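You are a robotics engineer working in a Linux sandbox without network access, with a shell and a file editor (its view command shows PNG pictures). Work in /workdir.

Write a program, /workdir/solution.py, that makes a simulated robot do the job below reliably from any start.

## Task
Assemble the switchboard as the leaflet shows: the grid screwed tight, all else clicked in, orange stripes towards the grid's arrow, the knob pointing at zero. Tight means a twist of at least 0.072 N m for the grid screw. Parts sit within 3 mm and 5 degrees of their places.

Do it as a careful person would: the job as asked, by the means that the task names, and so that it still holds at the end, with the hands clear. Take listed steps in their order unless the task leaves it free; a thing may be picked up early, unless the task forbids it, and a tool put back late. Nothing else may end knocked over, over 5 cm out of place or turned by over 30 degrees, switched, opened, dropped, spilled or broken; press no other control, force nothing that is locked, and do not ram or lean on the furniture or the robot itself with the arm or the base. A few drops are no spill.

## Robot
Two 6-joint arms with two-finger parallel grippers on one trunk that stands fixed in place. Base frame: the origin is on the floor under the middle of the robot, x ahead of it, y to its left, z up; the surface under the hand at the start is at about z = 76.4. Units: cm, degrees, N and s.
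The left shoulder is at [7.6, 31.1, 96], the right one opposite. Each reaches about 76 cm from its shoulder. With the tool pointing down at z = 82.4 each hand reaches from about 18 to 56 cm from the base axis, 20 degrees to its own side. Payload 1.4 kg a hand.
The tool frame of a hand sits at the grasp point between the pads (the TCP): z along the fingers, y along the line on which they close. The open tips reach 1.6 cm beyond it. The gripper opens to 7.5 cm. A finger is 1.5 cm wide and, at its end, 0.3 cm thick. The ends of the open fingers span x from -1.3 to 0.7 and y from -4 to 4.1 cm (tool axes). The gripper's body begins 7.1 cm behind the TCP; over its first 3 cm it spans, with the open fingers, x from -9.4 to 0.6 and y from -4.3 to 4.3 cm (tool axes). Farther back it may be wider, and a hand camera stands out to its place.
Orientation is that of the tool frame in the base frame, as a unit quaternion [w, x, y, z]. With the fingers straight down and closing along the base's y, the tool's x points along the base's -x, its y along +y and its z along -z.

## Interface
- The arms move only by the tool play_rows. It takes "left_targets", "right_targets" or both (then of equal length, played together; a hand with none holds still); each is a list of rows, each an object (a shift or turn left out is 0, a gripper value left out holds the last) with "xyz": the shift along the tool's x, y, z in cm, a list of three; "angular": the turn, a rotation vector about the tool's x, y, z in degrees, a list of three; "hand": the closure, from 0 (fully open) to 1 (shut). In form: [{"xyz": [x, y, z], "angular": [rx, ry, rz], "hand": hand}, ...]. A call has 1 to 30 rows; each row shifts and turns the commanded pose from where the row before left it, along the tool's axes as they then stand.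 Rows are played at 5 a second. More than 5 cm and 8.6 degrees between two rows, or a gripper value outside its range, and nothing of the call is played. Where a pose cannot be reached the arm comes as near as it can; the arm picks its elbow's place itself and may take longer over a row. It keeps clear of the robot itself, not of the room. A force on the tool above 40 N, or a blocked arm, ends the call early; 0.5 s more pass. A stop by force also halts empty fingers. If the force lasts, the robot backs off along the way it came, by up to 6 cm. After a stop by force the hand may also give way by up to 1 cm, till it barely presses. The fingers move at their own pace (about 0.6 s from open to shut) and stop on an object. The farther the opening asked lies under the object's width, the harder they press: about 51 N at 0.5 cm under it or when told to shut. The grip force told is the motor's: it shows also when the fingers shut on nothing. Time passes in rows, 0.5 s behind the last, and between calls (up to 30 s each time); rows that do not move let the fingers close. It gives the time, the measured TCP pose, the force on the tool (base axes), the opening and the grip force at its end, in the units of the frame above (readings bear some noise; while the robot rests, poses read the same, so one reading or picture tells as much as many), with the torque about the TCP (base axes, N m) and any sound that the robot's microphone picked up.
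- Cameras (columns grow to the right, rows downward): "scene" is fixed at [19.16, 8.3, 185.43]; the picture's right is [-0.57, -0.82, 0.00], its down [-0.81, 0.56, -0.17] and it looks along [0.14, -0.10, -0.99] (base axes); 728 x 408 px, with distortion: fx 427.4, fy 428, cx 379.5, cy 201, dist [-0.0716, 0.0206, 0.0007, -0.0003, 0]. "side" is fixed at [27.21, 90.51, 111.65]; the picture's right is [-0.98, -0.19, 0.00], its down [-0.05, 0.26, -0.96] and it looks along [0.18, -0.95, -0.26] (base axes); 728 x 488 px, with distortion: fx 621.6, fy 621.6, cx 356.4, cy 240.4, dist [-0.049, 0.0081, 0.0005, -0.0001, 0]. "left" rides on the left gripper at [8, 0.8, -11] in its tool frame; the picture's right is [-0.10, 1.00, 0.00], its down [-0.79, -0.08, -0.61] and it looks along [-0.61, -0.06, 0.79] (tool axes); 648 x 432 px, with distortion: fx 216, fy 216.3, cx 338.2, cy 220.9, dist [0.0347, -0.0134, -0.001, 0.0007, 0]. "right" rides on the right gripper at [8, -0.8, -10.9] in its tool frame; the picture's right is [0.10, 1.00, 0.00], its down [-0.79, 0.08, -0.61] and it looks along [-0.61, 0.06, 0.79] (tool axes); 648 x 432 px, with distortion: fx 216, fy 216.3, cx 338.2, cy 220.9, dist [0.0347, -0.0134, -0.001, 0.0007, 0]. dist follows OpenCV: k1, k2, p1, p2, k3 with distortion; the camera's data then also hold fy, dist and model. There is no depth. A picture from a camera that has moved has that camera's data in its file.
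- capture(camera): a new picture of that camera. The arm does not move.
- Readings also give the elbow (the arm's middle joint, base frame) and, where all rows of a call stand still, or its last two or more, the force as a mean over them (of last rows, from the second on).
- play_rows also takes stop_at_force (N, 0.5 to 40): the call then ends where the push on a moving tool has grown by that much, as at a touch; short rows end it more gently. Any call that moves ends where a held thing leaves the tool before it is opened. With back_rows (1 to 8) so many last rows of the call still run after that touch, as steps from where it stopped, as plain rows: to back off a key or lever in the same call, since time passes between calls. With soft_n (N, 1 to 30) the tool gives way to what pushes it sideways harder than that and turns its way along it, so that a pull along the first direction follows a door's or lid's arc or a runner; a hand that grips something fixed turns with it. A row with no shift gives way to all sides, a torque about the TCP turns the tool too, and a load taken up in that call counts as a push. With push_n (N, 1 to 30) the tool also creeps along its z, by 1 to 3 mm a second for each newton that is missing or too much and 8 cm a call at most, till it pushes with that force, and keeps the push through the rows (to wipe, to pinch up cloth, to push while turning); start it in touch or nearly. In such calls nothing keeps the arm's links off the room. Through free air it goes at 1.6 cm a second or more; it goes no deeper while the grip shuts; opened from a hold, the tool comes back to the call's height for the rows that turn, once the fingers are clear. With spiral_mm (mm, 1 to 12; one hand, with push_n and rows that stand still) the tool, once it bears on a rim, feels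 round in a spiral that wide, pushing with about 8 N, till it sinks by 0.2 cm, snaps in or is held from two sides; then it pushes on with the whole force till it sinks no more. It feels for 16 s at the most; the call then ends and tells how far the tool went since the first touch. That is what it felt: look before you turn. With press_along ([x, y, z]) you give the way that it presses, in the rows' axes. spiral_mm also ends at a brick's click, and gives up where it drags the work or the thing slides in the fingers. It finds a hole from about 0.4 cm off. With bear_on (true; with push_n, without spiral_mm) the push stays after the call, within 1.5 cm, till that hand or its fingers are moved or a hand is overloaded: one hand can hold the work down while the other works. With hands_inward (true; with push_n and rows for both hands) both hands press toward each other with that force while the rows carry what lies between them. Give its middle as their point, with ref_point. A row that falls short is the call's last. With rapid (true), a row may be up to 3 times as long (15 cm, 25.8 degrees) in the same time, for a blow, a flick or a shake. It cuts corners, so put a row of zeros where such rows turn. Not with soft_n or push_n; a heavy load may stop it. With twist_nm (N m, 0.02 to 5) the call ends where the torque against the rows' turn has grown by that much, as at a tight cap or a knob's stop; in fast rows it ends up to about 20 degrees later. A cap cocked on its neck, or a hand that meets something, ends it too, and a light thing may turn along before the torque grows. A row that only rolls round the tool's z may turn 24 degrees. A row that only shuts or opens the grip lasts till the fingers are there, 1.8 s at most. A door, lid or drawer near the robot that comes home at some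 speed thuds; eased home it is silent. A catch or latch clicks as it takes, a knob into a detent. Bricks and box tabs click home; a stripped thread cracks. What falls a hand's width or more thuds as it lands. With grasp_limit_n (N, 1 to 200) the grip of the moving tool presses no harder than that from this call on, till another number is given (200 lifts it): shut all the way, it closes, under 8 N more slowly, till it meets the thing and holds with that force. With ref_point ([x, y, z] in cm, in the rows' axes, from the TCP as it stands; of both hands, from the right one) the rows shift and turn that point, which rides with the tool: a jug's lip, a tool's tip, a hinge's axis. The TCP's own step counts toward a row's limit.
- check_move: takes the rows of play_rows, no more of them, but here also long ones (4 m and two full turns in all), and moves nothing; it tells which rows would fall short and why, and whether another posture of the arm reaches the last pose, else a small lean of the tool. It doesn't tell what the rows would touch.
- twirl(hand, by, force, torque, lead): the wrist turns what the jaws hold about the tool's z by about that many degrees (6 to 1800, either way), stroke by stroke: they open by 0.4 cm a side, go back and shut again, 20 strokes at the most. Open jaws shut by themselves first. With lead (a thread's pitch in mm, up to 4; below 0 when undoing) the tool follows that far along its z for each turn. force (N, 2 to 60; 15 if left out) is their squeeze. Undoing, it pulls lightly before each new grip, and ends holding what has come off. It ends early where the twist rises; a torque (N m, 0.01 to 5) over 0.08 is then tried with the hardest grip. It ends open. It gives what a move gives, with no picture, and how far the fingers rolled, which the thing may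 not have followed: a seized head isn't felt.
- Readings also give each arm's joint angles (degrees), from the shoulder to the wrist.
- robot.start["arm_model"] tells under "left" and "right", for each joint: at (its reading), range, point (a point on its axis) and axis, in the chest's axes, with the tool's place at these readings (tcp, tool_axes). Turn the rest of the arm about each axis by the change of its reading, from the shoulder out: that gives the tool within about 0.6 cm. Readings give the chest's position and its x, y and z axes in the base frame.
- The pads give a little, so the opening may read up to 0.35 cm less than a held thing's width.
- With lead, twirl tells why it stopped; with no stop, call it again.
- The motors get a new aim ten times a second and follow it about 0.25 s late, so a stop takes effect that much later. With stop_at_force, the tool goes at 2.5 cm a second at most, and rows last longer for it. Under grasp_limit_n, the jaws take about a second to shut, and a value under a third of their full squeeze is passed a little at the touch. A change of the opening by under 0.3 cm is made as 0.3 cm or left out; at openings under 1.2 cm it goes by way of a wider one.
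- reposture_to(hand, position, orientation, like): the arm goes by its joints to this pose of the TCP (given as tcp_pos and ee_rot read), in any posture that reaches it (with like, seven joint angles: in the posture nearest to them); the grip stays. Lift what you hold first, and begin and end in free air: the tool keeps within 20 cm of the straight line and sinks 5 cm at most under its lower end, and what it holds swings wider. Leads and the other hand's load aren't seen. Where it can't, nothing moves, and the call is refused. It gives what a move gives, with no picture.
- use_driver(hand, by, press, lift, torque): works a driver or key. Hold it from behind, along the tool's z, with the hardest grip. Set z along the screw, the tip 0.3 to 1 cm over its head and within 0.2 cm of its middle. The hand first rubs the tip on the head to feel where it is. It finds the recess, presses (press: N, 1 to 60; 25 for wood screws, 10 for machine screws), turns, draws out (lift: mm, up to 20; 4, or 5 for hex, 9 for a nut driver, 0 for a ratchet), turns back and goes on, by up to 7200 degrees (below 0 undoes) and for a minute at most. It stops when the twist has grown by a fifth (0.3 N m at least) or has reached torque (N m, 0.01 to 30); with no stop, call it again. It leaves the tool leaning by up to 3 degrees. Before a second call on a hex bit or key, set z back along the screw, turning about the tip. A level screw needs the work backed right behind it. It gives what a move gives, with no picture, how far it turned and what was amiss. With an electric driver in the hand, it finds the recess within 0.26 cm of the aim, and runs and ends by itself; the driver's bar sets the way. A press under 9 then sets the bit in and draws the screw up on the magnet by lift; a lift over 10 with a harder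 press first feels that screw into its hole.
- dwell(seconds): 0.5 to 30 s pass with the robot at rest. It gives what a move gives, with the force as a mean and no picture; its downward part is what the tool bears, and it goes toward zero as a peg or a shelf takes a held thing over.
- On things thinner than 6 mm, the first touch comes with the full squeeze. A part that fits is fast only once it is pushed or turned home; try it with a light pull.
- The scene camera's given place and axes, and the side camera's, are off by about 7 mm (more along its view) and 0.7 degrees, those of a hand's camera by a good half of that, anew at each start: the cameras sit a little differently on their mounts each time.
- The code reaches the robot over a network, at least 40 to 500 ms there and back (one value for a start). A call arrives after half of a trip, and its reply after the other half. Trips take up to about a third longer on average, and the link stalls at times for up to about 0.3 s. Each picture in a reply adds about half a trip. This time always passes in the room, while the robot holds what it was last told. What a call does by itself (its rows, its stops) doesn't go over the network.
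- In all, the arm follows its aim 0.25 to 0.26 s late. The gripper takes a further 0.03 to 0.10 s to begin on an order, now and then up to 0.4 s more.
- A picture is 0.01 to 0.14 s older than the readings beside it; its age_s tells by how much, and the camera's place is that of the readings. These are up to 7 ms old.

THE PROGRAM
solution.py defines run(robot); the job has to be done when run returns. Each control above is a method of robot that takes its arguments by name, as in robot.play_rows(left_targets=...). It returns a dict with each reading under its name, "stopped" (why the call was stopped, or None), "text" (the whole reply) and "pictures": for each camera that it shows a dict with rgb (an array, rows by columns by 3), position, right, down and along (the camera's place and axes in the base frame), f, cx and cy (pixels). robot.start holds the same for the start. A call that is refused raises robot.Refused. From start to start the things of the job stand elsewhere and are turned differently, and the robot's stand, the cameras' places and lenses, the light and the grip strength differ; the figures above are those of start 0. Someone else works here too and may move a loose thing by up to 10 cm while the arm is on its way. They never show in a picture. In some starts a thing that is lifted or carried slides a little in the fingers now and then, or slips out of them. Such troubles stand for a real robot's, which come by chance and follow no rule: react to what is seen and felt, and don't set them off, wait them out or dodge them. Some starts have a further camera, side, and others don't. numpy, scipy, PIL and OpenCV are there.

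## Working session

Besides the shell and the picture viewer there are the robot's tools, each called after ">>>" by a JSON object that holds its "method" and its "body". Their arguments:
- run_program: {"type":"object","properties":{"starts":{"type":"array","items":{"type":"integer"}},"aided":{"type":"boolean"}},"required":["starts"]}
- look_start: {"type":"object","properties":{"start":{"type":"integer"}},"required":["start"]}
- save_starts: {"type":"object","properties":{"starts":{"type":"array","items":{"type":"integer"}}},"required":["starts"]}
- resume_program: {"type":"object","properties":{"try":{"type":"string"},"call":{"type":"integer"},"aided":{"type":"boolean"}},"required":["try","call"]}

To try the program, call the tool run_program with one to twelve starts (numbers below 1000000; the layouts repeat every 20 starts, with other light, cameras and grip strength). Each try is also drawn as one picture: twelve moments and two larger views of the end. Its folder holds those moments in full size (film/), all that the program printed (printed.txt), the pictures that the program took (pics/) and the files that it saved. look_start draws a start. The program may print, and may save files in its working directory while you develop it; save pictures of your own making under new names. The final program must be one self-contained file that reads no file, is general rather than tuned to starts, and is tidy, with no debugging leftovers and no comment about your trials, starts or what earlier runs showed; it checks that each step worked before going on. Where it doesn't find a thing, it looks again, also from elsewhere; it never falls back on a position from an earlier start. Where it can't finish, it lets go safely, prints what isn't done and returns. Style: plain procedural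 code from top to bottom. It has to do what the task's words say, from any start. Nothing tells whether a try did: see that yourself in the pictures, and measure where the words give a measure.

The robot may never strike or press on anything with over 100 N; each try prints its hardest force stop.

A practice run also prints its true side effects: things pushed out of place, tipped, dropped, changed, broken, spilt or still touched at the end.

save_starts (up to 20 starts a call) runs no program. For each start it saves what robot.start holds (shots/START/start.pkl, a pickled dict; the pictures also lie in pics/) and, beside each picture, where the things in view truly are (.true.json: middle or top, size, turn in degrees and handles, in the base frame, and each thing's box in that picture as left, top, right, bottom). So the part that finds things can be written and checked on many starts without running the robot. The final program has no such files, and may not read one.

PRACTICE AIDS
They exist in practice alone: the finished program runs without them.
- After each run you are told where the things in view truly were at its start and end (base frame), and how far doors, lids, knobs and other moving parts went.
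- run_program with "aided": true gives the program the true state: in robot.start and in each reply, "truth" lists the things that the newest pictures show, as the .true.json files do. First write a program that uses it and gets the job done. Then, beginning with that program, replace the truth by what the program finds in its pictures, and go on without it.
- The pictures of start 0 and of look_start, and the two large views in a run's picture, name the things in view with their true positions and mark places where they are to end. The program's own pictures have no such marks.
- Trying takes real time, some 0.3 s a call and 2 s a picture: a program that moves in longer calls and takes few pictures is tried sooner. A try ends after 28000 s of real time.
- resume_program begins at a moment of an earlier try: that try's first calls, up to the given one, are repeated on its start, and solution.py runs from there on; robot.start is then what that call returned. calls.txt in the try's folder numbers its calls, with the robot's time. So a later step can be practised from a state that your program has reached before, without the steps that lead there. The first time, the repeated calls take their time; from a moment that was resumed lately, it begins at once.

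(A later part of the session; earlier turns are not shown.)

```bash
cd /workdir; cat src/k_work.py src/l_run.py
```

```text
# ---------------------------------------------------------------- taking parts and putting them home

# How high over its seat a part is when it begins to enter, and how high when it is in but not yet pressed home.
ENTRIES = dict(grid=(0.5, 0.2), screw=(0.72, 0.32), knob=(0.8, 0.45), plate=(1.9, 0.5),
               **{kind: (1.4, 1.08) for kind in sum(LOOKALIKES, ())})

# How high over its underside a part is where it is pressed to click it in.
TOPS = dict(rocker=3.0, indicator=3.1, fuse=3.13, socket=2.7, regulator=2.7, knob=1.57, plate=2.8)

# Where a part is tried, one after the other, along the hand's x and y from its seat.
TAPS = 0.13 * np.array([(0, 0, 0), (1, 0, 0), (-1, 0, 0), (0, 1, 0), (0, -1, 0), (0, 0, 0)])

# The degrees by which a joint of the wrist gives way to 1 N on a lever of 1 cm.
WRIST_GIVE = 0.047

MOST_FAILURES = 6


def seat_of(part):
    return part.base.pose @ part.seat


def locate(part):
    """Make sure where a loose part is and how it lies, searching for it if need be. A find that does not bear a
    closer look is a dud, and the search goes on elsewhere."""
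    near, part.duds = middle_of(part), []
    found = not part.lost and inspect(part)
    while not found and len(part.duds) < 2 and seek([part], near):
        found = inspect(part)
        part.duds.append(middle_of(part))
    part.lost, part.duds = not found, []
    if not found:
        part.pose = shifted(part.pose, near - middle_of(part))
    return found


def box_share(view):
    """How many edge points of the box and its contents the picture should show, and the share of them that it does."""
    return overall(view.shares[part] for part in family(things_of("box")[0]) if part in view.shares)


def box_shows(view):
    count, share = box_share(view)
    return count >= 30 and share > 0.42


def find_box():
    box = things_of("box")[0]
    for _ in range(2):
        if seek([box], middle_of(box)) and box_shows(look_at(middle_of(box), 24)):
            return True
    lose(box)
    return False


def take(part, plan):
    """Come to the part with an eye on it, grip it and lift it. Tells whether it is held as planned."""
    hand, planned = plan.hand, part.pose

    def aim(share):
        tools = [part.pose @ plan.grip, shifted(planned @ plan.grip, twist_between(planned, part.pose, plan.centre)[:3])]
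        return shifted(tools[int(joint_room(joints_for(hand, tools[0])) < 0.5)], share * plan.away)

    def come(share):
        if not settle(hand, aim(share), 0.2, 2) or not sight(hand, part):
            return False
        moved = twist_between(planned, part.pose, plan.centre)
        return norm(moved[:3]) < 0.9 and norm(moved[3:]) < 14 and (share < 1 or not plan.home or faces_right(part, world.view))

    if not travel(hand, aim(1), plan.opening):
        return False
    if not (come(1) and come(0.35) and slide(hand, aim(0), step=0.5) and settle(hand, aim(0), 0.06, 2)):
        slide(hand, shifted(planned @ plan.grip, plan.away))
        return False
    set_opening(hand, 0, grasp_limit_n=200)
    tool = tool_of(hand)
    if abs(hand.width - plan.width + 0.07) > 0.35 and not (part.kind == "screw" and not plan.home and 0.15 < hand.width < 1.8):
        set_opening(hand, plan.opening)
        slide(hand, shifted(tool, plan.away), step=1.5)
        return False
    slip = twist_between(inv(plan.grip), inv(tool) @ part.pose, plan.centre) * (1, 0, 1, 0, 1, 0)
    set_holder(part, hand)
    part.grip, hand.held_width = nudged(plan.hold, slip, carry(plan.hold, plan.centre)), hand.width
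    put(part, tool @ part.grip, (0.07, 0.03, 0.07, 0.8, 1.5, 1.0))
    slide(hand, shifted(tool, plan.away), step=0.8)
    return not let_fall(hand) and (part.kind == "screw" or sight(hand, part))


def let_go(hand, opening):
    """Open the fingers and rise; the part stays where it is."""
    if hand.held is not None:
        set_holder(hand.held, None)
    set_opening(hand, opening)
    slide(hand, shifted(tool_of(hand), 1.2 * UP), shifted(tool_of(hand), 3.5 * UP), step=1.2)


def set_down(part, plan, origin):
    """Put a held part where the plan says, or else back where it came from, and let it come to rest."""
    hand = plan.hand
    tool, rest = (origin @ plan.grip, origin) if plan.release is None else (plan.release, plan.rest)
    floor = carry(rest, part.shape.corners)[:, 2].min()
    if travel(hand, shifted(tool, 3.5 * UP)):
        look(hand)
        lowest = carry(tool @ part.grip, part.shape.corners)[:, 2].min()
        tool = shifted(tool, max(floor - lowest + 0.04, -0.3 * (part.kind != "screw")) * UP)
        slide(hand, shifted(tool, 0.8 * UP), step=1.0)
        settle(hand, shifted(tool, 0.8 * UP), 0.15, 1)
        slide(hand, tool, step=0.4)
    elif hand.held is not None:
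        press(hand, 3, 6)
    if hand.held is not None:
        let_go(hand, min(hand.held_width + 1.2, FULL_OPENING))
        put(part, rest, np.array([0.4, 0.4, 0.05, 1, 1, 5]))


def disturb(amount=0.2):
    """The work is touched and may shift."""
    box, grid = things_of("box", "grid")
    loosen(box, amount * LEVEL)
    loosen(grid, 0.05 * LEVEL * (grid.host is not None))


def press(hand, force, seconds=1.2):
    """Push lightly straight down."""
    disturb()
    play(hand, [{}] * round(5 * seconds), push_n=force, press_along=(-tool_of(hand)[2, :3]).tolist())


def bear_down(hand, clicks):
    """Push ever harder on what the hand touches till it clicks, then ease off. The soft wrist is braced against
    each push, or it would give way and shove the box aside."""
    joints, start, braced = hand.joints, tool_of(hand), 0
    for force in (10, 19, 30, 3):
        if force > 3 and world.clicks > clicks:
            continue
        frames = arm_pose(joints - np.outer(np.linspace(braced, max(force - 4, 0), 4), WRIST_GIVE * wrist_levers(joints)))
        braced = max(force - 4, 0)
        going = play(hand, rows_along(frames) + [{}] * 3, push_n=force, press_along=(-frames[1, 2, :3]).tolist())
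        for _ in range(8):
            if going and force == 30 and world.clicks == clicks and hand.force[2] < 35:
                going = play(hand, [dict(xyz=(-0.1 * frames[-1, 2, :3]).tolist())] + [{}] * 2)
        if not going:
            break
    disturb(0.25 + norm((tool_of(hand) - start)[:2, 3]))


def over_seat(part, plan, height):
    """The tool pose that holds a part so high over its seat."""
    return shifted(seat_of(part) @ plan.spin, height * UP) @ inv(part.grip)


def height_over_seat(part, plan):
    """How high a held part still is; the arm bends a little under a push, which its readings do not show."""
    return (middle_of(part) - carry(seat_of(part), part.shape.middle))[2] + 0.03 * max(plan.hand.force[2], 0)


def sink(screw, plan, height):
    """Lower a held screw to that height unless it meets something, without a push that would tip it in the fingers.
    Returns how high it then is."""
    disturb()
    slide(plan.hand, shifted(tool_of(plan.hand), (height - height_over_seat(screw, plan)) * UP), step=0.25)
    return height_over_seat(screw, plan)


def feel_tip(screw, plan):
    """Touch the grid beside the hole with a screw's tip, which tells how far it stands out of the fingers."""
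    hand, entry = plan.hand, ENTRIES["screw"][0]
    settle(hand, shifted(over_seat(screw, plan, entry + 0.5), screw.base.pose[:3, 0]), 0.15, 2)
    screw.pose = shifted(screw.pose, np.clip(entry - sink(screw, plan, entry - 0.3), -0.6, 0.6) * UP)
    screw.grip = inv(tool_of(hand)) @ screw.pose
    slide(hand, shifted(tool_of(hand), 0.8 * UP))


def line_up(part, plan):
    """Bring a held part right over its seat. Tells whether both showed and the grip still allows it to go in."""
    hand, entry, box = plan.hand, ENTRIES[part.kind][0], root_host(part.base)
    aim = functools.partial(over_seat, part, plan)

    def in_sight(least=30):
        shown = not let_fall(hand) and sight(hand, part)
        if box_share(world.view)[0] >= least and not box_shows(world.view):
            lose(box)
        return shown and not box.lost

    # A large part hides its seat, so it first stands a little aside.
    aside = unit(aim(0)[:3, 0] * (1, 1, 0)) * (part.shape.radius > 6)
    outlooks = poses(aim(entry + 3)[:3, 3] - np.outer((5, 2.5, 0), aside), aim(0)[:3, :3])
    handy = (joint_room(joints_for(hand, outlooks)) > 2) & (clearance(hand, outlooks, hand.width, obstacles(), part, 3) > 0.8)
    if not travel(hand, outlooks[np.argmax(handy | [0, 0, 1])]) or not in_sight():
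        return False
    if not slide(hand, aim(entry + 2.2), aim(entry + 0.7)):
        return False
    if part.kind == "screw":
        feel_tip(part, plan)
    for index in range(4):
        if not settle(hand, aim(entry + 0.4), 0.08, 2) or not in_sight(200 if aside.any() else 30):
            return False
        miss = twist_between(part.pose, shifted(seat_of(part) @ plan.spin, (entry + 0.4) * UP))
        if norm(miss[:2]) < (0.06, 0.13, 0.15, 0)[index] and norm(miss[3:]) < (5 if part.kind == "screw" else 0.8):
            break
    lowest = aim(0.1)
    return (joint_room(joints_for(hand, lowest)) > 0 and norm(miss[:2]) < 0.25
            and clearance(hand, lowest[None], hand.width, obstacles(part))[0] > -0.15)


def lower_in(part, plan):
    """Lower a part lightly into its seat. Where it stands on the rim, lift it and try a little to each side,
    since sliding it would drag the box along. Tells whether it has entered."""
    hand, (entry, inside) = plan.hand, ENTRIES[part.kind]
    for tap in TAPS * (1.5 if part.kind == "screw" else 1) - (0.06 * (part.kind in LOOKALIKES[0]), 0, 0):
        above = over_seat(part, plan, entry + 0.3 if part.kind != "plate" else 1.1)
        above = shifted(above, turn((0, 0, yaw_of(above))) @ tap + part.base.pose[:3, :3] @ part.favour)
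        if not settle(hand, above, 0.07, 3) or let_fall(hand):
            return False
        if part.kind == "screw":
            if sink(part, plan, 0.38) < 0.62 and sink(part, plan, 0.05) < inside:
                return True
        else:
            slide(hand, shifted(above, -0.45 * UP), step=0.25)
            press(hand, 4, 1.6)
            if height_over_seat(part, plan) < inside:
                return True
            inside = max(inside, min(height_over_seat(part, plan), entry + 0.3) - 0.3)
        slide(hand, shifted(tool_of(hand), 0.6 * UP))
    return False


def pressing_pose(hand, axes, place):
    """A tool pose that has the fingertips on the place, turned from these axes till the wrist is over it if it can be."""
    for share in (1, 0.75, 0.5, 0.25, 0):
        upright = turn(share * turn_vector(turn_onto(-axes @ (4.4, 0, 21), UP))) @ axes
        tool = pose(place - upright @ (0.08 + np.clip(-8 * upright[2, 0], -0.52, 0.52), 0, 1.62), upright)
        tools = np.array([shifted(tool, 0.5 * UP), shifted(tool, 3.5 * UP)])
        if (joint_room(joints_for(hand, tools)) > 5).all() and (clearance(hand, tools, 1.4, obstacles()) > 0.1).all():
            break
    return tool


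def click_in(part, hand):
    """Press with the fingertips on a part that stands in its seat, in its middle and then to either side;
    tells whether it has clicked."""
    clicks, axes, opening = world.clicks, tool_of(hand)[:3, :3], 1.4 * (part.kind == "regulator")
    along = np.array({"knob": (0.4, 0, 0), "plate": (0, 3.5, 0), "regulator": (0.8, 0, 0)}.get(part.kind, (1.1, 0, 0)))
    for side in (0, 1, -1):
        if not (box_shows(look(hand)) or find_box()):
            return False
        above = shifted(pressing_pose(hand, axes, carry(seat_of(part), side * along + TOPS[part.kind] * UP)),
                        (max(ENTRIES[part.kind][1], 0.8) + 0.2) * UP)
        if norm(tool_of(hand)[:3, 3] - above[:3, 3]) > 7 and not travel(hand, shifted(above, 2 * UP)):
            return False
        set_opening(hand, opening, grasp_limit_n=200)
        slide(hand, shifted(above, UP), above, step=1.5)
        settle(hand, above, 0.1, 2)
        press(hand, 4, 1.6)
        bear_down(hand, clicks)
        slide(hand, shifted(tool_of(hand), 1.2 * UP), shifted(tool_of(hand), 3 * UP), step=1.2)
        if world.clicks > clicks:
            return True
    return False


def off_seat(part):
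    """Look from two sides how a part lies that was let go in its seat: its distance from there, and its turn."""
    put(part, seat_of(part), (0.3, 0.3, 0.3, 3, 3, 1.5))
    views = []
    for _ in range(2):
        views.append(look_at(middle_of(part), 15 + part.shape.radius, views))
    miss = twist_between(seat_of(part), part.pose, part.shape.middle)
    return (norm(miss[:3]), norm(miss[3:])) if all(part not in view.missed for view in views) else (np.inf, np.inf)


def make_fast(part, plan, clicks):
    """Let go of a part that has entered its seat, and press it home if it is of a kind that clicks. A narrow module
    tips easily, so it is first pressed while the fingers keep it straight. One that has wedged is squeezed straight
    and pressed again; pulling it out would lift the box. Tells whether it is home."""
    hand, grip, opening = plan.hand, inv(part.grip), loose_opening(plan.width)
    if part.kind in LOOKALIKES[0]:
        bear_down(hand, clicks)
    height = np.clip(height_over_seat(part, plan), 0, 1)
    let_go(hand, opening)
    part.host, part.seat = part.base, part.seat @ plan.spin
    put(part, shifted(seat_of(part), height * UP), UNSEATED)
    for _ in range(3):
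        if part.kind == "screw" or part.kind in TOPS and (world.clicks > clicks or click_in(part, hand)):
            break
        distance, angle = off_seat(part)
        if part.kind == "grid" and distance < 0.25 and angle < 1.6:
            break
        if part.kind == "grid" or distance > 1.2 or angle > 15 or not box_shows(look(hand)):
            return False
        tool = shifted(seat_of(part), max(middle_of(part)[2] - carry(seat_of(part), part.shape.middle)[2], 0) * UP) @ grip
        if not (travel(hand, shifted(tool, 3 * UP), opening + 0.5) and slide(hand, tool, step=0.7) and settle(hand, tool)):
            return False
        set_opening(hand, 0, grasp_limit_n=200)
        press(hand, 4)
        bear_down(hand, clicks)
        let_go(hand, opening)
    else:
        world.undone.append("the %s stands in its seat but was not heard to click" % part.kind)
    put(part, seat_of(part), SEATED)
    return True


def put_home(part, plan):
    """Seat a held part and let go of it; tells whether it sits there."""
    hand, box, clicks = plan.hand, root_host(part.base), world.clicks
    for _ in range(3):
        if box.lost and not find_box():
            return False
        if line_up(part, plan):
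            if lower_in(part, plan):
                return make_fast(part, plan, clicks)
            slide(hand, shifted(tool_of(hand), 2 * UP), step=0.8)
        elif not box.lost:
            return False
        if let_fall(hand) or hand.held is None:
            return False
        loosen(part, (0.1, 0.02, 0.1, 1, 4, 1))
    return False


def fit_part(part):
    """Get a part into its seat, by way of other places where it lies awkwardly or is out of reach."""
    failures = 0
    for _ in range(10):
        if part.base.lost and not find_box() or not locate(part):
            failures += 3
        else:
            plan, origin = plan_move(part, seat_of(part), 0.5 * failures), part.pose
            taken = plan is not None and take(part, plan)
            if taken and plan.home and put_home(part, plan):
                return True
            part.host = None
            failures += not taken or plan.home
            if part.holder is not None:
                set_down(part, plan, origin)
        if failures > MOST_FAILURES:
            break
    return False


# ---------------------------------------------------------------- turning the screws

# Kinds of stroke: degrees a row, degrees in all, newtons of bearing down, and the twist (N m) that ends it.
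RUNNING, FIRM, PROOF = (8, 360, 5, 0.12), (2.5, 45, 9, 0.17), (2.5, 25, 9, 0.12)


def screw_grip(place, yaw, pitch):
    """The tool pose that has the fingertips round a screw's head, just over the grid."""
    return pointing(place + 0.05 * UP, yaw, pitch) @ flat(-0.1 - pitch / 45, 0, -1.62) @ flat(0, 0, -pitch / 130)


def best_stroke(place):
    """The hand, its pitch and the yaws from and to which it can turn the screw farthest in one go."""
    yaws, offers = np.arange(200.0, -200, -5), []
    for hand, pitch in itertools.product(world.hands, (0, 7, 14, 21)):
        tools = screw_grip(place, yaws + yaw_towards(hand, place), pitch)
        joints = joints_for(hand, tools)
        free = (joint_room(joints) > 3) & (np.abs(joints[:, 5]) < 108) & (np.abs(yaws) < 150)
        free &= clearance(hand, tools, 2.2, obstacles(*things_of("screw"))) > -0.05
        first, last = np.flatnonzero(np.diff(free)).reshape(-1, 2).T
        offers += [(5 * (b - a) - 1.5 * abs(pitch - 7) - 10 * hand.parked - norm(place - hand.shoulder[:3, 3]), hand, pitch,
                    *(yaws[[a + 1, b]] + yaw_towards(hand, place))) for a, b in zip(first, last) if b - a > 8]
    return max(offers, key=lambda offer: offer[0], default=None)


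def yaw_towards(hand, place):
    return np.degrees(np.arctan2(*(place - hand.shoulder[:3, 3])[1::-1]))


def turn_stroke(screw, hand, pitch, first, last, stroke, home):
    """Grip the head, bear down on it so that the box stays put, and turn it; then let go and turn back.
    Tells whether the twist rose as far as the stroke asks, or None if the head was not there."""
    step, reach, force, twist = stroke
    yaws = np.arange(first, max(last, first - reach) - 0.01, -step)
    for depth in (0, 0.15):
        settle(hand, screw_grip(mouth_of(screw) - depth * UP, first, pitch), 0.07, 3)
        set_opening(hand, 0, grasp_limit_n=200)
        if 0.5 < hand.width < 1.1:
            break
        set_opening(hand, 2.2)
    stiff, turned = None, 0
    if hand.width < 1.1:
        press(hand, force, 0.6)
        start, mouth = tool_of(hand), mouth_of(screw)
        tools = screw_grip(np.linspace(mouth, home if stroke is RUNNING else mouth, len(yaws)), yaws, pitch)
        tools[:, 2, 3] = start[2, 3]
        slide(hand, *tools[1:], swing=8.4, push_n=force, press_along=(-start[2, :3]).tolist(), twist_nm=twist)
        stiff, turned = "torque grew" in world.stop, (yaw_of(start) - yaw_of(tool_of(hand)) + 20) % 360 - 20
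        screw.turned += turned
        set_opening(hand, 2.2)
    yaws = np.linspace(first - turned, first, 2 + int(abs(turned) / 8))
    slide(hand, shifted(tool_of(hand), UP), *screw_grip(mouth_of(screw) + UP, yaws, pitch)[1:], swing=8.4)
    return stiff


def mouth_of(screw):
    return carry(seat_of(screw), (0, 0, ENTRIES["screw"][0]))


def run_in(screw):
    """Turn the screw with the fingertips till it seats, pull it up firmly, and prove that it then resists.
    Tells whether it does, or None if it was not to be found."""
    home, offer, stroke = mouth_of(screw), best_stroke(mouth_of(screw)), RUNNING
    if offer is None:
        return False
    _, hand, pitch, first, last = offer
    if not travel(hand, screw_grip(home + 3 * UP, first, pitch), 2.2):
        return False
    for _ in range(9 + int(7 * 360 / (first - last))):
        loosen(root_host(screw), 0.2 * LEVEL)
        stiff = turn_stroke(screw, hand, pitch, first, last, stroke, home) if box_shows(look(hand)) else None
        if stiff is None or stiff and stroke is PROOF:
            return stiff
        stroke = PROOF if stroke is FIRM else FIRM if stiff and screw.turned > 4.5 * 360 else RUNNING
    return False


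def tighten(screw):
    """Tells whether the screw has been pulled tight. One that is not in its hole is fetched again."""
    screw.turned = 0
    for attempt in range(5):
        tight = (attempt == 0 or find_box()) and run_in(screw)
        if tight:
            return True
        if tight is None and attempt % 2:
            screw.host, screw.lost, screw.turned = None, True, 0
            if not fit_part(screw):
                break
    return False


# ---------------------------------------------------------------- the job

def lay_out_seats():
    """Note for each part what it goes into and where, as the leaflet shows, and which side it favours so as to
    miss its neighbour. Returns the parts in the order of the steps."""
    box, grid, plate, knob, regulator = (things_of(kind)[0] for kind in ("box", "grid", "plate", "knob", "regulator"))
    rockers = sorted(things_of("rocker"), key=lambda part: norm(middle_of(part) - middle_of(box)))
    screws = things_of("screw")
    seats = [(grid, box, (0, 0, 3.1)), (screws[0], grid, (0, 7.8, -0.2)), (screws[1], grid, (0, -7.8, -0.2))]
    seats += [(part, grid, (3.9, y, -0.88)) for part, y in zip(rockers, (5.2, 2.6, 0, -2.6))]
    seats += [(things_of(kind)[0], grid, (x, y, -0.88)) for kind, x, y in (
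        ("fuse", -3.9, 0), ("indicator", 3.9, -5.2), ("socket", -3.9, 3.9), ("regulator", -3.9, -3.9))]
    seats += [(knob, regulator, (0, 0, 2.8)), (plate, grid, (0, 0, -0.07))]
    for part, base, place in seats:
        part.base, part.seat, part.favour = base, flat(*place), np.array([0.05 * (part is plate), 0, 0])
        if base is grid and place[0] > 0 and part is not rockers[0]:
            part.favour[1] = -0.05
    return [seat[0] for seat in seats]


def assemble():
    """Does the leaflet's steps in their order. Returns what is left undone, or None."""
    if not get_ready():
        return "anything: the board with the box was not found"
    board, screws = world.things[0], things_of("screw")
    seek([thing for thing in world.things if thing.lost and thing.kind != "screw"])
    seek(screws, carry(board.pose, (15.5, -7, 0)))
    parts = lay_out_seats()
    for part in parts:
        if not fit_part(part):
            return "the %s and all steps after it" % part.kind
        if part is screws[1] and not all(tighten(screw) for screw in screws):
            return "the tightening of the screws and all steps after it"
    plate = parts[-1]
    return None if plate in look_at(middle_of(plate), 24).seen else "the plate does not show in its place"


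def run(robot):
    meet_robot(robot)
    undone = assemble()
    for hand in world.hands:
        if not hand.parked:
            park(hand)
    undone = world.undone + [undone] * bool(undone)
    print("Not done: " + "; ".join(undone) if undone else "The switchboard is assembled.")
```

```bash
cd /workdir; cat dev/live.py; cat scr; cat sec
```

```text
# development harness: runs src/*.py with logging, saved pictures and saved states
import os,sys,time,pickle,functools,traceback,glob,copyreg
os.environ.setdefault('OPENBLAS_NUM_THREADS','1')
import env
from env import *
np.set_printoptions(suppress=True,linewidth=200,precision=2)
env.Thing.__module__='env'
L=Record(depth=0,calls=0,pics=0,truth=[],t=0,cpu=time.process_time(),last='')
def out(*a): print(f"{L.t:5.0f} c{L.calls:<4d}"+'  '*L.depth,*a)
class TimeUp(BaseException): pass
L.until=time.time()+3600*float(os.environ.get('HOURS',2.7))
class Spy:
    def __init__(s,r): s.r=r; s.start=r.start; s.Refused=r.Refused
    def __getattr__(s,k):
        f=getattr(s.r,k)
        def g(**kw):
            if time.time()>L.until: raise TimeUp()
            try: o=f(**kw)
            except s.Refused as e: out('REFUSED',str(e)[:200]); raise
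            L.calls+=1; L.t=o.get('time',L.t)
            if 'truth' in o: L.truth=o['truth']
            if k=='capture': L.pics+=1; L.pic=o['pictures'][kw['camera']]
            extra=[l for l in o['text'].split('\n') if l and l!='heard: snap' and 'torque grew' not in l and not l.startswith(('time:','left_','right_','chest','left joints','right joints','stops so far'))]
            if extra and k!='capture': out('said:',' | '.join(extra).replace('; the commanded pose is now the measured one','')[:230])
            return o
        return g
def nm(t): return t.kind if hasattr(t,'kind') else str(t)
def where(t): return f"{t.kind}{middle_of(t).round(1).tolist()} yaw {yaw_of(t.pose):.0f} tilt {angle_between(t.pose[:3,2],UP):.0f}"+(' LOST' if t.lost else '')
def truth_of(t):
    B=[b for b in truth_bodies(L.truth) if b.kind=='box']; T=[x for x in L.truth if NAMES.get(x['name'])==t.kind]
    if not B or not T or world.things[1].lost: return ''
    M=world.things[1].pose@inv(B[0].pose); c=min(T,key=lambda x:norm(carry(M,x['centre'])-middle_of(t)))
    return f" TRUE d{carry(M,c['centre'])-middle_of(t)} yaw {wrap(c['yaw']+90+yaw_of(M)):.0f} tilt {c['tilt']}"
def audit():
    B=[x for x in L.truth if x['name']=='surface box'] or [x for x in L.truth if x['name']=='module grid']
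    if not B: return out('AUDIT no box')
    G=flat(*B[0]['centre'][:2],0,B[0]['yaw']+90); r=[]; want=dict(grid=81.1,screw=80.5,rocker=81.2,indicator=81.05,fuse=81.1,socket=80.9,regulator=81.4,knob=83.15,plate=81.8)
    for t in world.things:
        T=[x for x in L.truth if NAMES.get(x['name'])==t.kind]
        if t.kind not in want: continue
        if not T: r.append(t.kind[:3]+'?'); continue
        s=(t.base.seat@t.seat if t.kind=='knob' else t.seat)[:2,3]*(t.kind!='grid'); c=min(T,key=lambda x:norm(carry(inv(G),x['centre'])[:2]-s))
        d=carry(inv(G),c['centre'])-np.r_[s,want[t.kind]]; y=0 if t.kind=='screw' else wrap(c['yaw']-B[0]['yaw'],180 if t.kind in('fuse','indicator') else 360)
        if t.kind=='screw' and norm(d)>10: r.append('scr?')
        elif norm(d)>.17 or abs(y)>2 or c['tilt']>1: r.append(f"{t.kind} {d} yaw {y} tilt {c['tilt']}")
    out('AUDIT',*r)
def save(name):
    d={k:v for k,v in world.__dict__.items() if k not in('robot','reply','view')}
    pickle.dump(dict(world=d,calls=L.calls,pics=L.pics),open(name+'.state','wb')); out('== state',name)
def wrapf(name,before=None,after=None,nest=True):
    f=getattr(env,name)
    def g(*a,**k):
        if before: before(*a,**k)
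        L.depth+=nest
        try: r=f(*a,**k)
        finally: L.depth-=nest
        if after: after(r,*a,**k)
        return r
    setattr(env,name,g)
def dump_view(v):
    ok,jpg=cv2.imencode('.png',np.asarray(L.pic['rgb'])[...,::-1])
    pickle.dump(dict(png=jpg,pic={k:x for k,x in L.pic.items() if k!='rgb'},pose=v.pose,hand=v.hand.name,tool=tool_of(v.hand),width=v.hand.width,joints=[h.joints for h in world.hands],
        things=[(t.kind,t.pose,t.lost) for t in world.things],before=L.before,shares=[(t.kind,t.holder is not None,*x) for t,x in v.shares.items()],truth=L.truth),open(f'p{L.pics:03d}.pk','wb'))
def b_look(v,ignore=()):
    L.before=pickle.dumps(dict(world={k:x for k,x in world.__dict__.items() if k not in('robot','reply','view','things')},things=[{k:x for k,x in t.__dict__.items() if k in('kind','pose','slot','grip','lost')}|dict(host=t.host and world.things.index(t.host),holder=t.holder and t.holder.name) for t in world.things],ignore=[world.things.index(t) for t in ignore]))
def a_look(r,v,ignore=()):
    dump_view(v)
    out(f'. p{L.pics}',v.hand.name[0],' '.join(f'{t.kind[:3]}:{n}/{s:.1f}' for t,(n,s) in v.shares.items() if t.holder or (n>=30 and s<.45)),*(['MISSED',*map(nm,v.missed)] if v.missed else []),'ALL OFF'*int(v.all_off))
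def a_afresh(r,v,g):
    d=twist_between(L.was,g[0].pose,g[0].shape.middle)
    if norm(d[:3])>.15 or norm(d[3:])>1.5: out('afresh',g[0].kind,d,'%d/%.2f'%overall(r.values()))
def a_plan(p,part,*a):
    if p is None: return out('plan NONE')
    out('plan',p.hand.name,'HOME' if p.home else 'stage',f'cost {p.cost:.1f} tilt {angle_between((part.pose@p.grip)[:3,2],-UP):.0f} hold {angle_between(p.hold[:3,2],-UP):.0f} w{p.width:.1f} open {p.opening:.1f} pad',carry(p.hold,p.centre)[[0,2]],'away',p.away,*([] if p.home else ['rest',p.rest[:3,3],round(angle_between(p.rest[:3,2],UP))]))
def hook():
    wrapf('refine',before=b_look,after=a_look,nest=False); wrapf('fit_afresh',before=lambda v,g:setattr(L,'was',g[0].pose),after=a_afresh,nest=False)
    wrapf('calibrate_camera',after=lambda r,h:out('calibrate',h.name,r),nest=False)
    wrapf('get_ready',after=lambda r:(out('ready',r,where(world.things[0]),where(world.things[1]),*[f'{h.error[:6]} {h.error[6:12]}' for h in world.hands]),save('ready')))
    wrapf('seek',before=lambda t,near=None:out('seek',*map(nm,t)),after=lambda r,t,near=None:(out('seek ->',r),[out('  ',where(x),truth_of(x)) for x in t]))
    wrapf('inspect',after=lambda r,t:out('inspect',r,where(t),truth_of(t)))
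    wrapf('plan_move',after=a_plan)
    wrapf('take',before=lambda t,p:setattr(L,'planned',t.pose),after=lambda r,t,p:out('take',r,'w',p.hand.width,'g',p.hand.squeeze,*(['slip',twist_between(p.hold,t.grip,p.centre),truth_of(t)] if t.holder else ['moved',twist_between(L.planned,t.pose,p.centre),truth_of(t)])))
    wrapf('slide',after=lambda r,h,*a,**k:r or 'twist_nm' in k or out('slide FAILED',h.name,'room %.0f'%joint_room(joints_for(h,a[-1])),'F',h.force.round()),nest=False)
    wrapf('settle',after=lambda r,h,*a,**k:r or out('settle FAILED','F',h.force.round()),nest=False)
    wrapf('sight',after=lambda r,h,t:r or out('sight FAILED',t.kind,world.view.shares.get(t)),nest=False)
    wrapf('set_down',after=lambda r,t,*a:out('set_down',where(t)))
    wrapf('line_up',after=lambda r,t,p:out('line_up',r,'off',twist_between(seat_of(t)@p.spin,t.pose),truth_of(t)))
    def b_any(h,*a): L.tool=tool_of(h); L.lev=env.wrist_levers(h.joints)[3:].round(); L.c0=L.calls; L.k0=world.clicks
    def moved(h): d=twist_between(L.tool,tool_of(h),(0,0,1.3)); return 'lev %s drift %.2f bend %.1f F %.0f'%(L.lev,norm(d[:2]),norm(d[3:]),h.force[2])+(' h %.2f'%env.height_over_seat(h.held,Record(hand=h)) if h.held else ' dz %.2f'%d[2])
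    wrapf('press',before=b_any,after=lambda r,h,f,*a,**k:(h.held or not 0.5<h.width<1.1) and out('press',f,moved(h)),nest=False)
    wrapf('bear_down',before=b_any,after=lambda r,h,c:out('bear','CLICK' if world.clicks>L.k0 else 'no','calls',L.calls-L.c0,moved(h)),nest=False)
    wrapf('sink',before=lambda s,p,z:b_any(p.hand),after=lambda r,s,p,z:out('sink %.2f'%z,moved(p.hand)),nest=False)
    wrapf('put_home',after=lambda r,t,p:out('put_home',r,'off',twist_between(seat_of(t),t.pose),truth_of(t)))
    wrapf('refit_screw',after=lambda r,s,*a:out('refit %.2f cov %.0f'%(r.share,r.covered),twist_between(s.pose,r.pose,(0,0,1.4))),nest=False)
    wrapf('fit_part',before=lambda t:(save('%02d%s'%(L.calls,t.kind)),out('FIT',t.kind)),after=lambda r,t:out('FIT',t.kind,'->',r,'cpu %.0f'%time.process_time()))
    wrapf('tighten',before=lambda t:(save('%02dtighten'%L.calls),out('TIGHTEN')),after=lambda r,t:out('TIGHTEN ->',r,where(world.things[1]),truth_of(t)))
    wrapf('turn_stroke',after=lambda r,s,h,*a:(r is not False or a[3] is not env.RUNNING) and out('turned',a[3],r,'total %.0f'%s.turned,*[(x['centre'][2],x['yaw']) for x in L.truth if x['name'] in('surface box','grid screw')]),nest=False)
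    wrapf('off_seat',after=lambda r,t:out('off_seat %.2f %.1f'%r,truth_of(t)))
    wrapf('click_in',after=lambda r,t,h:out('click_in',r,truth_of(t)))
    old=env.exact_support; L.es=[]
    def es(*a): r=old(*a); L.es.append(r[0]); return r
    env.exact_support=es
    wrapf('faces_right',before=lambda *a:L.es.clear(),after=lambda r,t,v:t.kind in VARIANTS and (not r or L.es[0]-max(L.es[1:])<150) and out('faces',r,'%.0f vs %.0f'%(L.es[0],max(L.es[1:]))),nest=False)
    wrapf('assemble',after=lambda r:(out('RESULT',r),hasattr(world.things[2],'seat') and audit()),nest=False)
    wrapf('best_stroke',after=lambda r,p:out('stroke',*([r[1].name,*np.round(r[2:])] if r else ['NONE'])))
    wrapf('feel_tip',after=lambda r,t,p:out('felt',truth_of(t)))
    wrapf('set_opening',after=lambda r,h,o,**k:L.__dict__.get('v') and o==0 and out('shut',h.width,h.squeeze),nest=False)
    wrapf('travel',after=lambda r,h,*a:r or out('travel FAILED',h.name),nest=False)
env.MOST_FAILURES=4
def start(robot,state=None):
    sys.stdout=open('log.txt','w',buffering=1); hook(); spy=Spy(robot); L.truth=robot.start.get('truth',[])
    if state:
        d=pickle.load(open(state,'rb')); world.__dict__.update(d['world']); world.robot=spy; L.calls,L.pics=d['calls'],d['pics']
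        for t in world.things: t.shape=SHAPES[t.kind]; t.duds=[]; t.favour=np.zeros(3)
        for h in world.hands: h.aim=None
        if not hasattr(world.hands[0],'sightings'):
            for h in world.hands: h.sightings=[]
            for f in sorted(glob.glob(os.path.dirname(state)+'/p*.pk'))[:L.pics]:
                p=pickle.load(open(f,'rb')); k=int(p['hand']=='right'); h=pickle.loads(p['before'])['world']['hands'][k]; world.hands[k].sightings.append((h.read,h.read@h.mounts[-1]))
            for h in world.hands:
                m,h.bias=reckoned_mount(h); h.error[17:20]*=0; h.last_read=None
                h.mount=m@inv(mean_pose(h.mounts))@h.mount if 0 else h.mount
        note(robot.start if 'left_tcp_pos' in robot.start else spy.dwell(seconds=.5))
    return spy
def guarded(f,*a):
    try: f(*a)
    except TimeUp: out('TIME UP'); audit()
    except Exception: traceback.print_exc(file=sys.stdout); sys.__stdout__.write('CRASH\n')
    out('END cpu %.0f pics %d'%(time.process_time(),L.pics))
def keep_going():
    f,t=env.fit_part,env.tighten
    def safe(g,p):
        try: g(p)
        except Exception:
            traceback.print_exc(file=sys.stdout); sys.__stdout__.write('CRASH\n')
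            for h in world.hands:
                if h.held: env.let_go(h,3)
        return True
    env.fit_part=lambda p: safe(f,p) and (p.kind!='grid' or p.host is not None); env.tighten=lambda s: s.host is None or safe(t,s)
def full(robot,tight=True):
    spy=start(robot)
    if not tight: env.tighten=lambda s:True
    keep_going(); guarded(env.run,spy)
def rest(robot,state):
    """resume from a '<call><kind>.state' and do all that is left"""
    spy=start(robot,state); keep_going()
    def go():
        S=things_of('screw'); order=[things_of('grid')[0],*S,*sorted(things_of('rocker'),key=lambda p:-p.seat[1,3]),*[things_of(k)[0] for k in('fuse','indicator','socket','regulator','knob','plate')]]
        for p in order:
            if p.host is None: env.fit_part(p)
            if p is S[1] and 'rocker' not in state and ('screw' in state or 'grid' in state or 'tighten' in state): [env.tighten(s) for s in S]
        for h in world.hands: env.park(h)
        env.look_at(middle_of(world.things[1]),24); audit()
    guarded(go)
def some(robot,kinds):
    """only one part of each of these kinds (a kind may repeat)"""
    spy=start(robot); keep_going(); f=env.fit_part; kinds=list(kinds); env.tighten=lambda s:True
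    def g(p):
        if p.kind not in kinds: return True
        kinds.remove(p.kind); return f(p)
    env.fit_part=g; guarded(env.run,spy)
START=int(os.getcwd().split('start')[-1]) if 'start' in os.getcwd() else None
#!/bin/bash
for d in runs/$1_start${2:-*}; do echo "== ${d##*start}: $(sed -n '/FIT screw/,$p' $d/log.txt | sed '/FIT rocker/q' | grep -E 'sink|line_up|plan |FIT screw ->|take False|inspect False|put_home True|TIGHTEN ->' | sed -E 's/^ *[0-9]+ c[0-9]+ +//; s/sink 0.([0-9]+) .* F (-?[0-9]+) h /s\1:/; s/line_up (T|F)(rue|alse) off.*/LU\1/; s/plan (l|r)(eft|ight) (H|s)(OME|tage) cost ([0-9.]+) tilt ([0-9]+) hold ([0-9]+).*pad \[([^ ]*) .*/P\3-t\6-h\7-\8/; s/put_home True.*TRUE d/OUT/; s/ TRUE.*//; s/FIT screw -> (True|False).*/=>\1 |/; s/ yaw.*//; s/take False.*/takeX/; s/inspect False.*/inspX/; s/TIGHTEN -> (True|False).*/TI\1/' | tr '\n' ' ' | tr -s ' ' | cut -c1-${W:-520})"; done
#!/bin/bash
# sec RUN START KIND [k]: the log of the k-th fit of that kind, without plain looks
awk -v K="$3" -v N="${4:-1}" '($0 ~ "FIT "K"$" || (K=="tighten" && $0 ~ /TIGHTEN$/)){n++} n==N{print} n==N && ($0 ~ "FIT "K" ->" || $0 ~ /TIGHTEN ->/){exit}' /workdir/runs/$1_start$2/log.txt | grep -v -E "^ *[0-9]+ c[0-9]+ +\. p[0-9]+ [lr] *([a-z]{3}:[0-9]+/(0.[6-9]|1.0) *)?$" | grep -v "${X:-xxxx}" | sed -E 's/ +/ /g; s/\[ /[/g; s/ \]/]/g; s/^ //' | cut -d' ' -f2- | cut -c1-${W:-170} | head -${L:-30}
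```

```bash
cd /workdir; cat src/a_base.py src/f_moves.py; ./sec 043 20 screw 1
```

```text
import functools
import itertools
from types import SimpleNamespace as Record

import cv2
import numpy as np
from scipy.optimize import linear_sum_assignment
from scipy.spatial import ConvexHull
from scipy.spatial.transform import Rotation

cv2.setNumThreads(1)
inv = np.linalg.inv
norm = np.linalg.norm
UP = np.array([0.0, 0.0, 1.0])


# ---------------------------------------------------------------- poses (cm and degrees)

def turn(vector):
    """Rotation matrix of a rotation vector."""
    return cv2.Rodrigues(np.radians(np.asarray(vector, float)))[0]


def turn_vector(matrix):
    return np.degrees(Rotation.from_matrix(matrix[:3, :3]).as_rotvec())


def pose(place=(0, 0, 0), axes=np.eye(3)):
    result = np.eye(4)
    result[:3, :3], result[:3, 3] = axes, place
    return result


def flat(x, y, z, yaw=0.0):
    return pose((x, y, z), turn((0, 0, yaw)))


def yaw_of(frame):
    return np.degrees(np.arctan2(frame[1, 0], frame[0, 0]))


def carry(frame, points):
    return np.asarray(points) @ frame[:3, :3].T + frame[:3, 3]


def shifted(frame, shift):
    return pose(frame[:3, 3] + shift, frame[:3, :3])


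def nudged(frame, twist, pivot=None):
    """The frame shifted by twist[:3] and turned by twist[3:] about the pivot, both in outer axes."""
    pivot = frame[:3, 3] if pivot is None else pivot
    spin = turn(twist[3:])
    return pose(pivot + twist[:3] + spin @ (frame[:3, 3] - pivot), spin @ frame[:3, :3])


def twist_between(a, b, point=(0, 0, 0)):
    """Shift of a point that rides on the frame, and the turn, that lead from a to b."""
    return np.r_[carry(b, point) - carry(a, point), turn_vector(b[:3, :3] @ a[:3, :3].T)]


def unit(vector):
    return vector / (norm(vector, axis=-1, keepdims=True) + 1e-12)


def angle_between(a, b):
    return np.degrees(np.arccos(np.clip(unit(np.asarray(a, float)) @ unit(np.asarray(b, float)), -1, 1)))


def turn_onto(a, b):
    """The shortest turn that brings one direction onto another."""
    return turn(unit(np.cross(a, b)) * angle_between(a, b))


def wrap(angle, period=360.0):
    return (angle + period / 2) % period - period / 2


# ---------------------------------------------------------------- solids made of convex pieces

# Colour from above in white light; how far its hue may stray; how much brighter and darker it may look (log units).
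PAINTS = dict(cloth=(167, 152, 155, 0.016, 0.2, 0.6), wood=(132, 108, 78, 0.04, 0.3, 0.6),
              white=(190, 190, 188, 0.018, 0.55, 0.3), grey=(146, 149, 152, 0.018, 0.17, 0.25),
              black=(60, 61, 63, 0.025, 0.25, 0.45), slate=(84, 85, 88, 0.025, 0.2, 0.4),
              orange=(195, 105, 65, 0.18, 0.3, 0.4),
              red=(155, 55, 52, 0.35, 0.4, 0.5), gold=(178, 155, 104, 0.025, 0.2, 0.25),
              brass=(120, 88, 25, 0.2, 0.4, 0.5), yellow=(175, 140, 50, 0.15, 0.3, 0.4),
              steel=(105, 104, 103, 0.03, 0.45, 0.5), hole=(50, 50, 50, 0.035, 0.4, 0.8),
              paper=(150, 150, 143, 0.03, 0.3, 0.6), leaf=(150, 142, 118, 0.05, 0.2, 0.4),
              other=(100, 100, 100, 9, 9, 9))
PAINT = {name: index for index, name in enumerate(PAINTS)}
COLOURS, LEEWAYS = np.log(np.array(list(PAINTS.values()))[:, :3] + 6), np.array(list(PAINTS.values()))[:, 3:]


def piece(points, paint):
    """The convex hull of the points: its corners, face planes, edges and the faces beside each edge."""
    points = np.asarray(points, float)
    hull = ConvexHull(points)
    planes, face = np.unique(hull.equations.round(5) + 0.0, axis=0, return_inverse=True)
    edges, beside = [], []
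    for a, neighbours in enumerate(hull.neighbors):
        for k, b in enumerate(neighbours):
            if a < b and face[a] != face[b]:
                start, end = points[np.delete(hull.simplices[a], k)]
                stops = np.linspace(start, end, 2 + int(norm(end - start) / 3))
                edges += list(zip(stops[:-1], stops[1:]))
                beside += [planes[[face[a], face[b]], :3]] * (len(stops) - 1)
    return Record(corners=points[hull.vertices], planes=planes, edges=np.array(edges), beside=np.array(beside),
                  paint=PAINT[paint])


def prism(outline, z0, z1, paint):
    return piece([(x, y, z) for x, y in outline for z in (z0, z1)], paint)


def block(x0, x1, y0, y1, z0, z1, paint):
    return prism(list(itertools.product((x0, x1), (y0, y1))), z0, z1, paint)


def slab(half_x, half_y, z0, z1, paint):
    return block(-half_x, half_x, -half_y, half_y, z0, z1, paint)


def circle(x, y, radius, count=16):
    angles = np.arange(count) * 2 * np.pi / count
    radius = radius * (1 + (np.pi / count) ** 2 / 3)
    return np.c_[x + radius * np.cos(angles), y + radius * np.sin(angles)]


def disc(x, y, radius, z0, z1, paint, count=16):
    return prism(circle(x, y, radius, count), z0, z1, paint)


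def rounded_bar(x0, x1, half_y, sign, inner_y, radius, z0, z1, paint):
    """The short side of a frame, with its two outer corners rounded."""
    arc = np.radians([0, 30, 60, 90])
    outline = [(x0, inner_y), (x1, inner_y)]
    for end, way in ((x0, -1), (x1, 1)):
        outline += [(end + way * radius * (np.cos(a) - 1), half_y + radius * (np.sin(a) - 1)) for a in arc]
    return prism([(x, sign * y) for x, y in outline], z0, z1, paint)


def solid(*pieces):
    corners = np.vstack([p.corners for p in pieces])
    low, high = corners.min(0), corners.max(0)
    counts = [len(p.planes) for p in pieces]
    return Record(pieces=pieces, corners=corners, low=low, high=high, middle=(low + high) / 2,
                  radius=norm(high - low) / 2, planes=np.vstack([p.planes for p in pieces]).astype(np.float32),
                  first=np.cumsum([0] + counts[:-1]), owner=np.repeat(np.arange(len(pieces)), counts),
                  paints=np.array([p.paint for p in pieces]), edges=np.vstack([p.edges for p in pieces]),
                  beside=np.vstack([p.beside for p in pieces]))


def cast(bodies, eye, rays):
    """What each ray from the eye meets first: depth, index of the body, paint and surface normal."""
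    if len(rays) > 30000:
        batches = [cast(bodies, eye, batch) for batch in np.array_split(rays, len(rays) // 15000)]
        return tuple(map(np.concatenate, zip(*batches)))
    depth, which = np.full(len(rays), np.inf), np.full(len(rays), -1)
    paint, normal = np.full(len(rays), PAINT["other"]), np.tile(UP, (len(rays), 1))
    for index, body in enumerate(bodies):
        shape, axes = body.shape, body.pose[:3, :3]
        origin, local = (eye - body.pose[:3, 3]) @ axes, rays @ axes + 1e-9
        a, b = (shape.low - origin) / local, (shape.high - origin) / local
        near, far = np.minimum(a, b).max(1), np.maximum(a, b).min(1)
        some = np.flatnonzero((near <= far) & (far > 0) & (near < depth))
        if not len(some):
            continue
        slope = shape.planes[:, :3] @ local[some].T.astype(np.float32) + np.float32(1e-12)
        reach = -(shape.planes[:, :3] @ origin + shape.planes[:, 3]).astype(np.float32)[:, None] / slope
        entries = np.where(slope < 0, reach, -np.inf)
        enter = np.maximum.reduceat(entries, shape.first)
        leave = np.minimum.reduceat(np.where(slope < 0, np.inf, reach), shape.first)
        enter[(enter > leave) | (enter <= 0)] = np.inf
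        met, nearest = enter.argmin(0), enter.min(0)
        hit = nearest < depth[some]
        plane = np.where(shape.owner[:, None] == met[hit], entries[:, hit], -np.inf).argmax(0)
        some = some[hit]
        depth[some], which[some], paint[some] = nearest[hit], index, shape.paints[met[hit]]
        normal[some] = shape.planes[plane, :3] @ axes.T
    return depth, which, paint, normal


# ---------------------------------------------------------------- moving the arms

FULL_OPENING = 7.5


def note(reply):
    """Take over the readings of a reply."""
    world.reply = reply
    world.clicks += any(line.startswith("heard:") and ("snap" in line or "click" in line) for line in reply["text"].split("\n"))
    for hand in world.hands:
        hand.read = pose(reply[hand.name + "_tcp_pos"],
                         Rotation.from_quat(np.roll(reply[hand.name + "_ee_rot"], -1)).as_matrix())
        hand.width, hand.squeeze = reply[hand.name + "_width"], reply[hand.name + "_grip_force"]
        hand.force = np.array(reply.get(hand.name + "_mean force", reply[hand.name + "_ft_force"]), float)
        hand.torque = np.array(reply[hand.name + "_torque"], float)
        if hand.last_read is None or np.abs(hand.read - hand.last_read).max() > 0.025:
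            hand.last_read = hand.read
            note_joints(hand, arm_joints(inv(hand.shoulder) @ shifted(hand.read, -hand.bias)))
    return reply


def meet_robot(robot):
    world.robot, start = robot, robot.start
    chest = pose(start["chest position"], np.transpose(start["chest axes"]))
    for name in ("left", "right"):
        points = carry(chest, start["arm_model"][name]["point"])
        world.hands.append(Record(name=name, shoulder=flat(*points[0, :2], points[1, 2]), error=ERROR_MEAN.copy(),
                                  slot=new_slot(ERROR_DOUBT), joints=np.zeros(6), last_read=None, aim=None, held=None,
                                  sightings=[], bias=np.zeros(3), parked=True, calibrated=False))
    note(start)
    for hand in world.hands:
        hand.mount = inv(hand.read) @ make_view(start["pictures"][hand.name]).pose


def mean_pose(frames):
    return nudged(frames[0], np.median([twist_between(frames[0], frame) for frame in frames], axis=0))


def reckoned_mount(hand):
    """The camera's pose on the tool as the motors reckon it, and the constant shift that the tool's reading bears."""
    reads, cameras = np.swapaxes(hand.sightings, 0, 1)
    mount = mean_pose(inv(reads) @ cameras)
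    slopes = np.dstack([reads[:, :3, :3], np.tile(np.eye(3), (len(reads), 1, 1))]).reshape(-1, 6)
    misses = (reads - cameras @ inv(mount))[:, :3, 3].ravel()
    shifts = np.linalg.solve(slopes.T @ slopes + np.diag(np.repeat((0, 0.15), 3)), slopes.T @ misses)
    return pose(-shifts[:3]) @ mount, shifts[3:]


def take_view(hand):
    """A picture from the hand's camera. Its place is steadier than the tool's reading, so the joints follow it."""
    view = make_view(world.robot.capture(camera=hand.name)["pictures"][hand.name])
    hand.sightings.append((hand.read, view.pose))
    mount, hand.bias = reckoned_mount(hand)
    note_joints(hand, arm_joints(inv(hand.shoulder) @ view.pose @ inv(mount)))
    view.hand, view.width, view.pose = hand, hand.width, tool_of(hand) @ mount_of(hand)
    view.robot = robot_bodies(hand)
    return view


def between(start, end, step=4.5, swing=8.0):
    """Poses along the straight way from one pose to another, the first left out."""
    twist = twist_between(start, end)
    count = int(max(1, np.ceil(max(norm(twist[:3]) / step, norm(twist[3:]) / swing))))
    return [nudged(start, twist * (index + 1) / count) for index in range(count)]


def rows_along(frames):
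    return [dict(xyz=step[:3, 3].tolist(), angular=turn_vector(step).tolist()) for step in inv(frames[:-1]) @ frames[1:]]


def rows_through(hand, joints):
    """Rows that lead through these postures. A small miss of the last aim is mostly chance, so only a share of it
    is made up for."""
    way = [hand.shoulder @ arm_pose(hand.joints)]
    if hand.aim is not None:
        miss = twist_between(way[0], hand.aim)
        way = [nudged(way[0], miss * np.interp(norm(miss[:3]) + norm(miss[3:]) / 8, (0.2, 0.5), (0.55, 0)))]
    for frame in hand.shoulder @ arm_pose(np.array(joints)):
        way += between(way[-1], frame, 4.9, 8.5)
    hand.aim = way[-1]
    return rows_along(np.array(way))


def play(hand, rows, **options):
    """Plays rows; tells whether they all ran."""
    aim, hand.aim = hand.aim, None
    for first in range(0, len(rows), 30):
        try:
            reply = note(world.robot.play_rows(**{hand.name + "_targets": rows[first:first + 30]}, **options))
        except world.robot.Refused:
            return False
        if reply["stopped"] or "out of reach" in reply["text"]:
            world.stop = reply["text"]
            return False
    hand.aim = None if "push_n" in options else aim
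    return True


def slide(hand, *tools, step=4.5, swing=8.0, **options):
    """Move the tool straight through these true poses, unless that would stretch the arm; tells whether it got there."""
    way = [tool_of(hand)]
    for tool in tools:
        way += between(way[-1], tool, step, swing)
    joints, world.stop = joints_for(hand, way[1:]), ""
    if joint_room(joints[-1]) < min(-2, joint_room(hand.joints) - 0.5):
        return False
    return play(hand, rows_through(hand, joints), **options)


def settle(hand, tool, within=0.07, tries=4):
    """The joints' friction leaves the tool a little off its aim: close the gap. Tells whether nothing was in the way."""
    for _ in range(tries):
        miss = twist_between(tool_of(hand), tool)
        if norm(miss[:3] * (1, 1, 0.7)) < within and norm(miss[3:]) < 8 * within:
            break
        if not slide(hand, tool) or norm(hand.force) > 22:
            return False
    return True


def closure(opening):
    return float(np.clip(1 - opening / FULL_OPENING, 0, 1))


def set_opening(hand, opening, **options):
    play(hand, [dict(hand=closure(opening))], **options)


def calibrate_camera(hand):
    """Measure how the camera sits on the hand; tells whether enough of the fingers' outline showed."""
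    views = []
    for opening in (3.0, 5.0, FULL_OPENING):
        set_opening(hand, opening)
        views.append(take_view(hand))
    hand.mount, world.doubt[hand.slot, hand.slot][MOUNT, MOUNT], share = fit_mount(reckoned_mount(hand)[0], views)
    return share > 0.55
c88 FIT screw
c93 inspect True screw[63.1, -1.7, 78.1] yaw 0 tilt 0 TRUE d[-0.03 -0.01 0.02] yaw 0 tilt 0
c93 plan right HOME cost 4.5 tilt 40 hold 40 w0.8 open 2.4 pad [0.1 1.08] away [0. 0. 3.5]
c95 refit 0.65 cov 111 [0.01 0.02 0.05 -0.11 0.39 0.]
c98 refit 0.54 cov 97 [-0.04 0.02 -0.06 -0.1 0.29 0.01]
c103 take True w 0.78 g 50.7 slip [0.11 0. -0.09 0. -0.06 -0.] TRUE d[0.14 -0.2 -0.] yaw 0 tilt 3
c105 refit 0.38 cov 161 [0.08 0.17 0.05 5.92 -1.6 1.19]
c108 sink 0.42 lev [-13. -1. -0.] drift 0.23 bend 0.2 F 2 h 0.65
c109 felt TRUE d[0.12 -0.07 -0.8] yaw 31 tilt 2
c112 refit 0.26 cov 158 [-0.03 -0.02 -0.52 -3.04 1.57 -0.14]
c115 refit 0.27 cov 116 [-0.12 -0.06 -0.44 -5.92 6.24 1.77]
c118 refit 0.22 cov 130 [-0.11 -0.07 -0.49 -0.89 3.74 2.15]
c121 refit 0.22 cov 112 [-0.13 -0.08 -0.43 -4.75 6.26 2.25]
c121 line_up False off [0.33 0.09 1.43 0.28 -0.87 -0.11] TRUE d[0.19 -0.1 -0.71] yaw 31 tilt 2
c121 put_home False off [0.33 0.09 1.43 0. -0.87 29.89] TRUE d[0.19 -0.1 -0.71] yaw 31 tilt 2
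c124 afresh indicator [-0.05 -0.06 0.01 -1.6 -0.23 -0.27] 82/0.54
c129 set_down screw[37.1, -7.5, 77.6] yaw 74 tilt 78
c131 . p47 r ind:58/0.0 MISSED indicator 
c133 inspect True screw[37.1, -7.5, 77.6] yaw 146 tilt 77 TRUE d[-0.05 -0.02 0.01] yaw 134 tilt 78
c133 plan left HOME cost 1.9 tilt 49 hold 28 w0.8 open 2.4 pad [0.52 1.42] away [0. 0. 3.5]
c136 refit 0.79 cov 92 [-0.02 -0.11 0.08 -0.03 -0.05 -0.]
c138 afresh board [-0.24 -0.12 -0. 0. -0. 0.23] 179/0.60
c138 refit 0.79 cov 87 [-0.1 -0.07 0.01 0.18 0.1 0.]
c143 take True w 0.78 g 51.1 slip [0.01 0. 0.02 0. -0.07 -0.] TRUE d[0.3 0.12 -0.08] yaw 133 tilt 78
c145 refit 0.83 cov 83 [0.01 0.02 0.04 0. 0. 0.]
c149 sink 0.42 lev [2. 12. -0.] drift 0.14 bend 0.3 F 3 h 0.79
c150 felt TRUE d[-0.03 -0.19 -0.5] yaw -152 tilt 2
c152 refit 0.83 cov 83 [-0.05 -0.17 -0.02 0. 0. 0.]
c155 refit 0.85 cov 88 [-0. -0.01 0.01 0. 0. 0.]
c155 line_up False off [-0. -0.1 1.13 -0.03 -0.41 -0.05] TRUE d[0.02 0.05 -0.44] yaw -152 tilt 3
```

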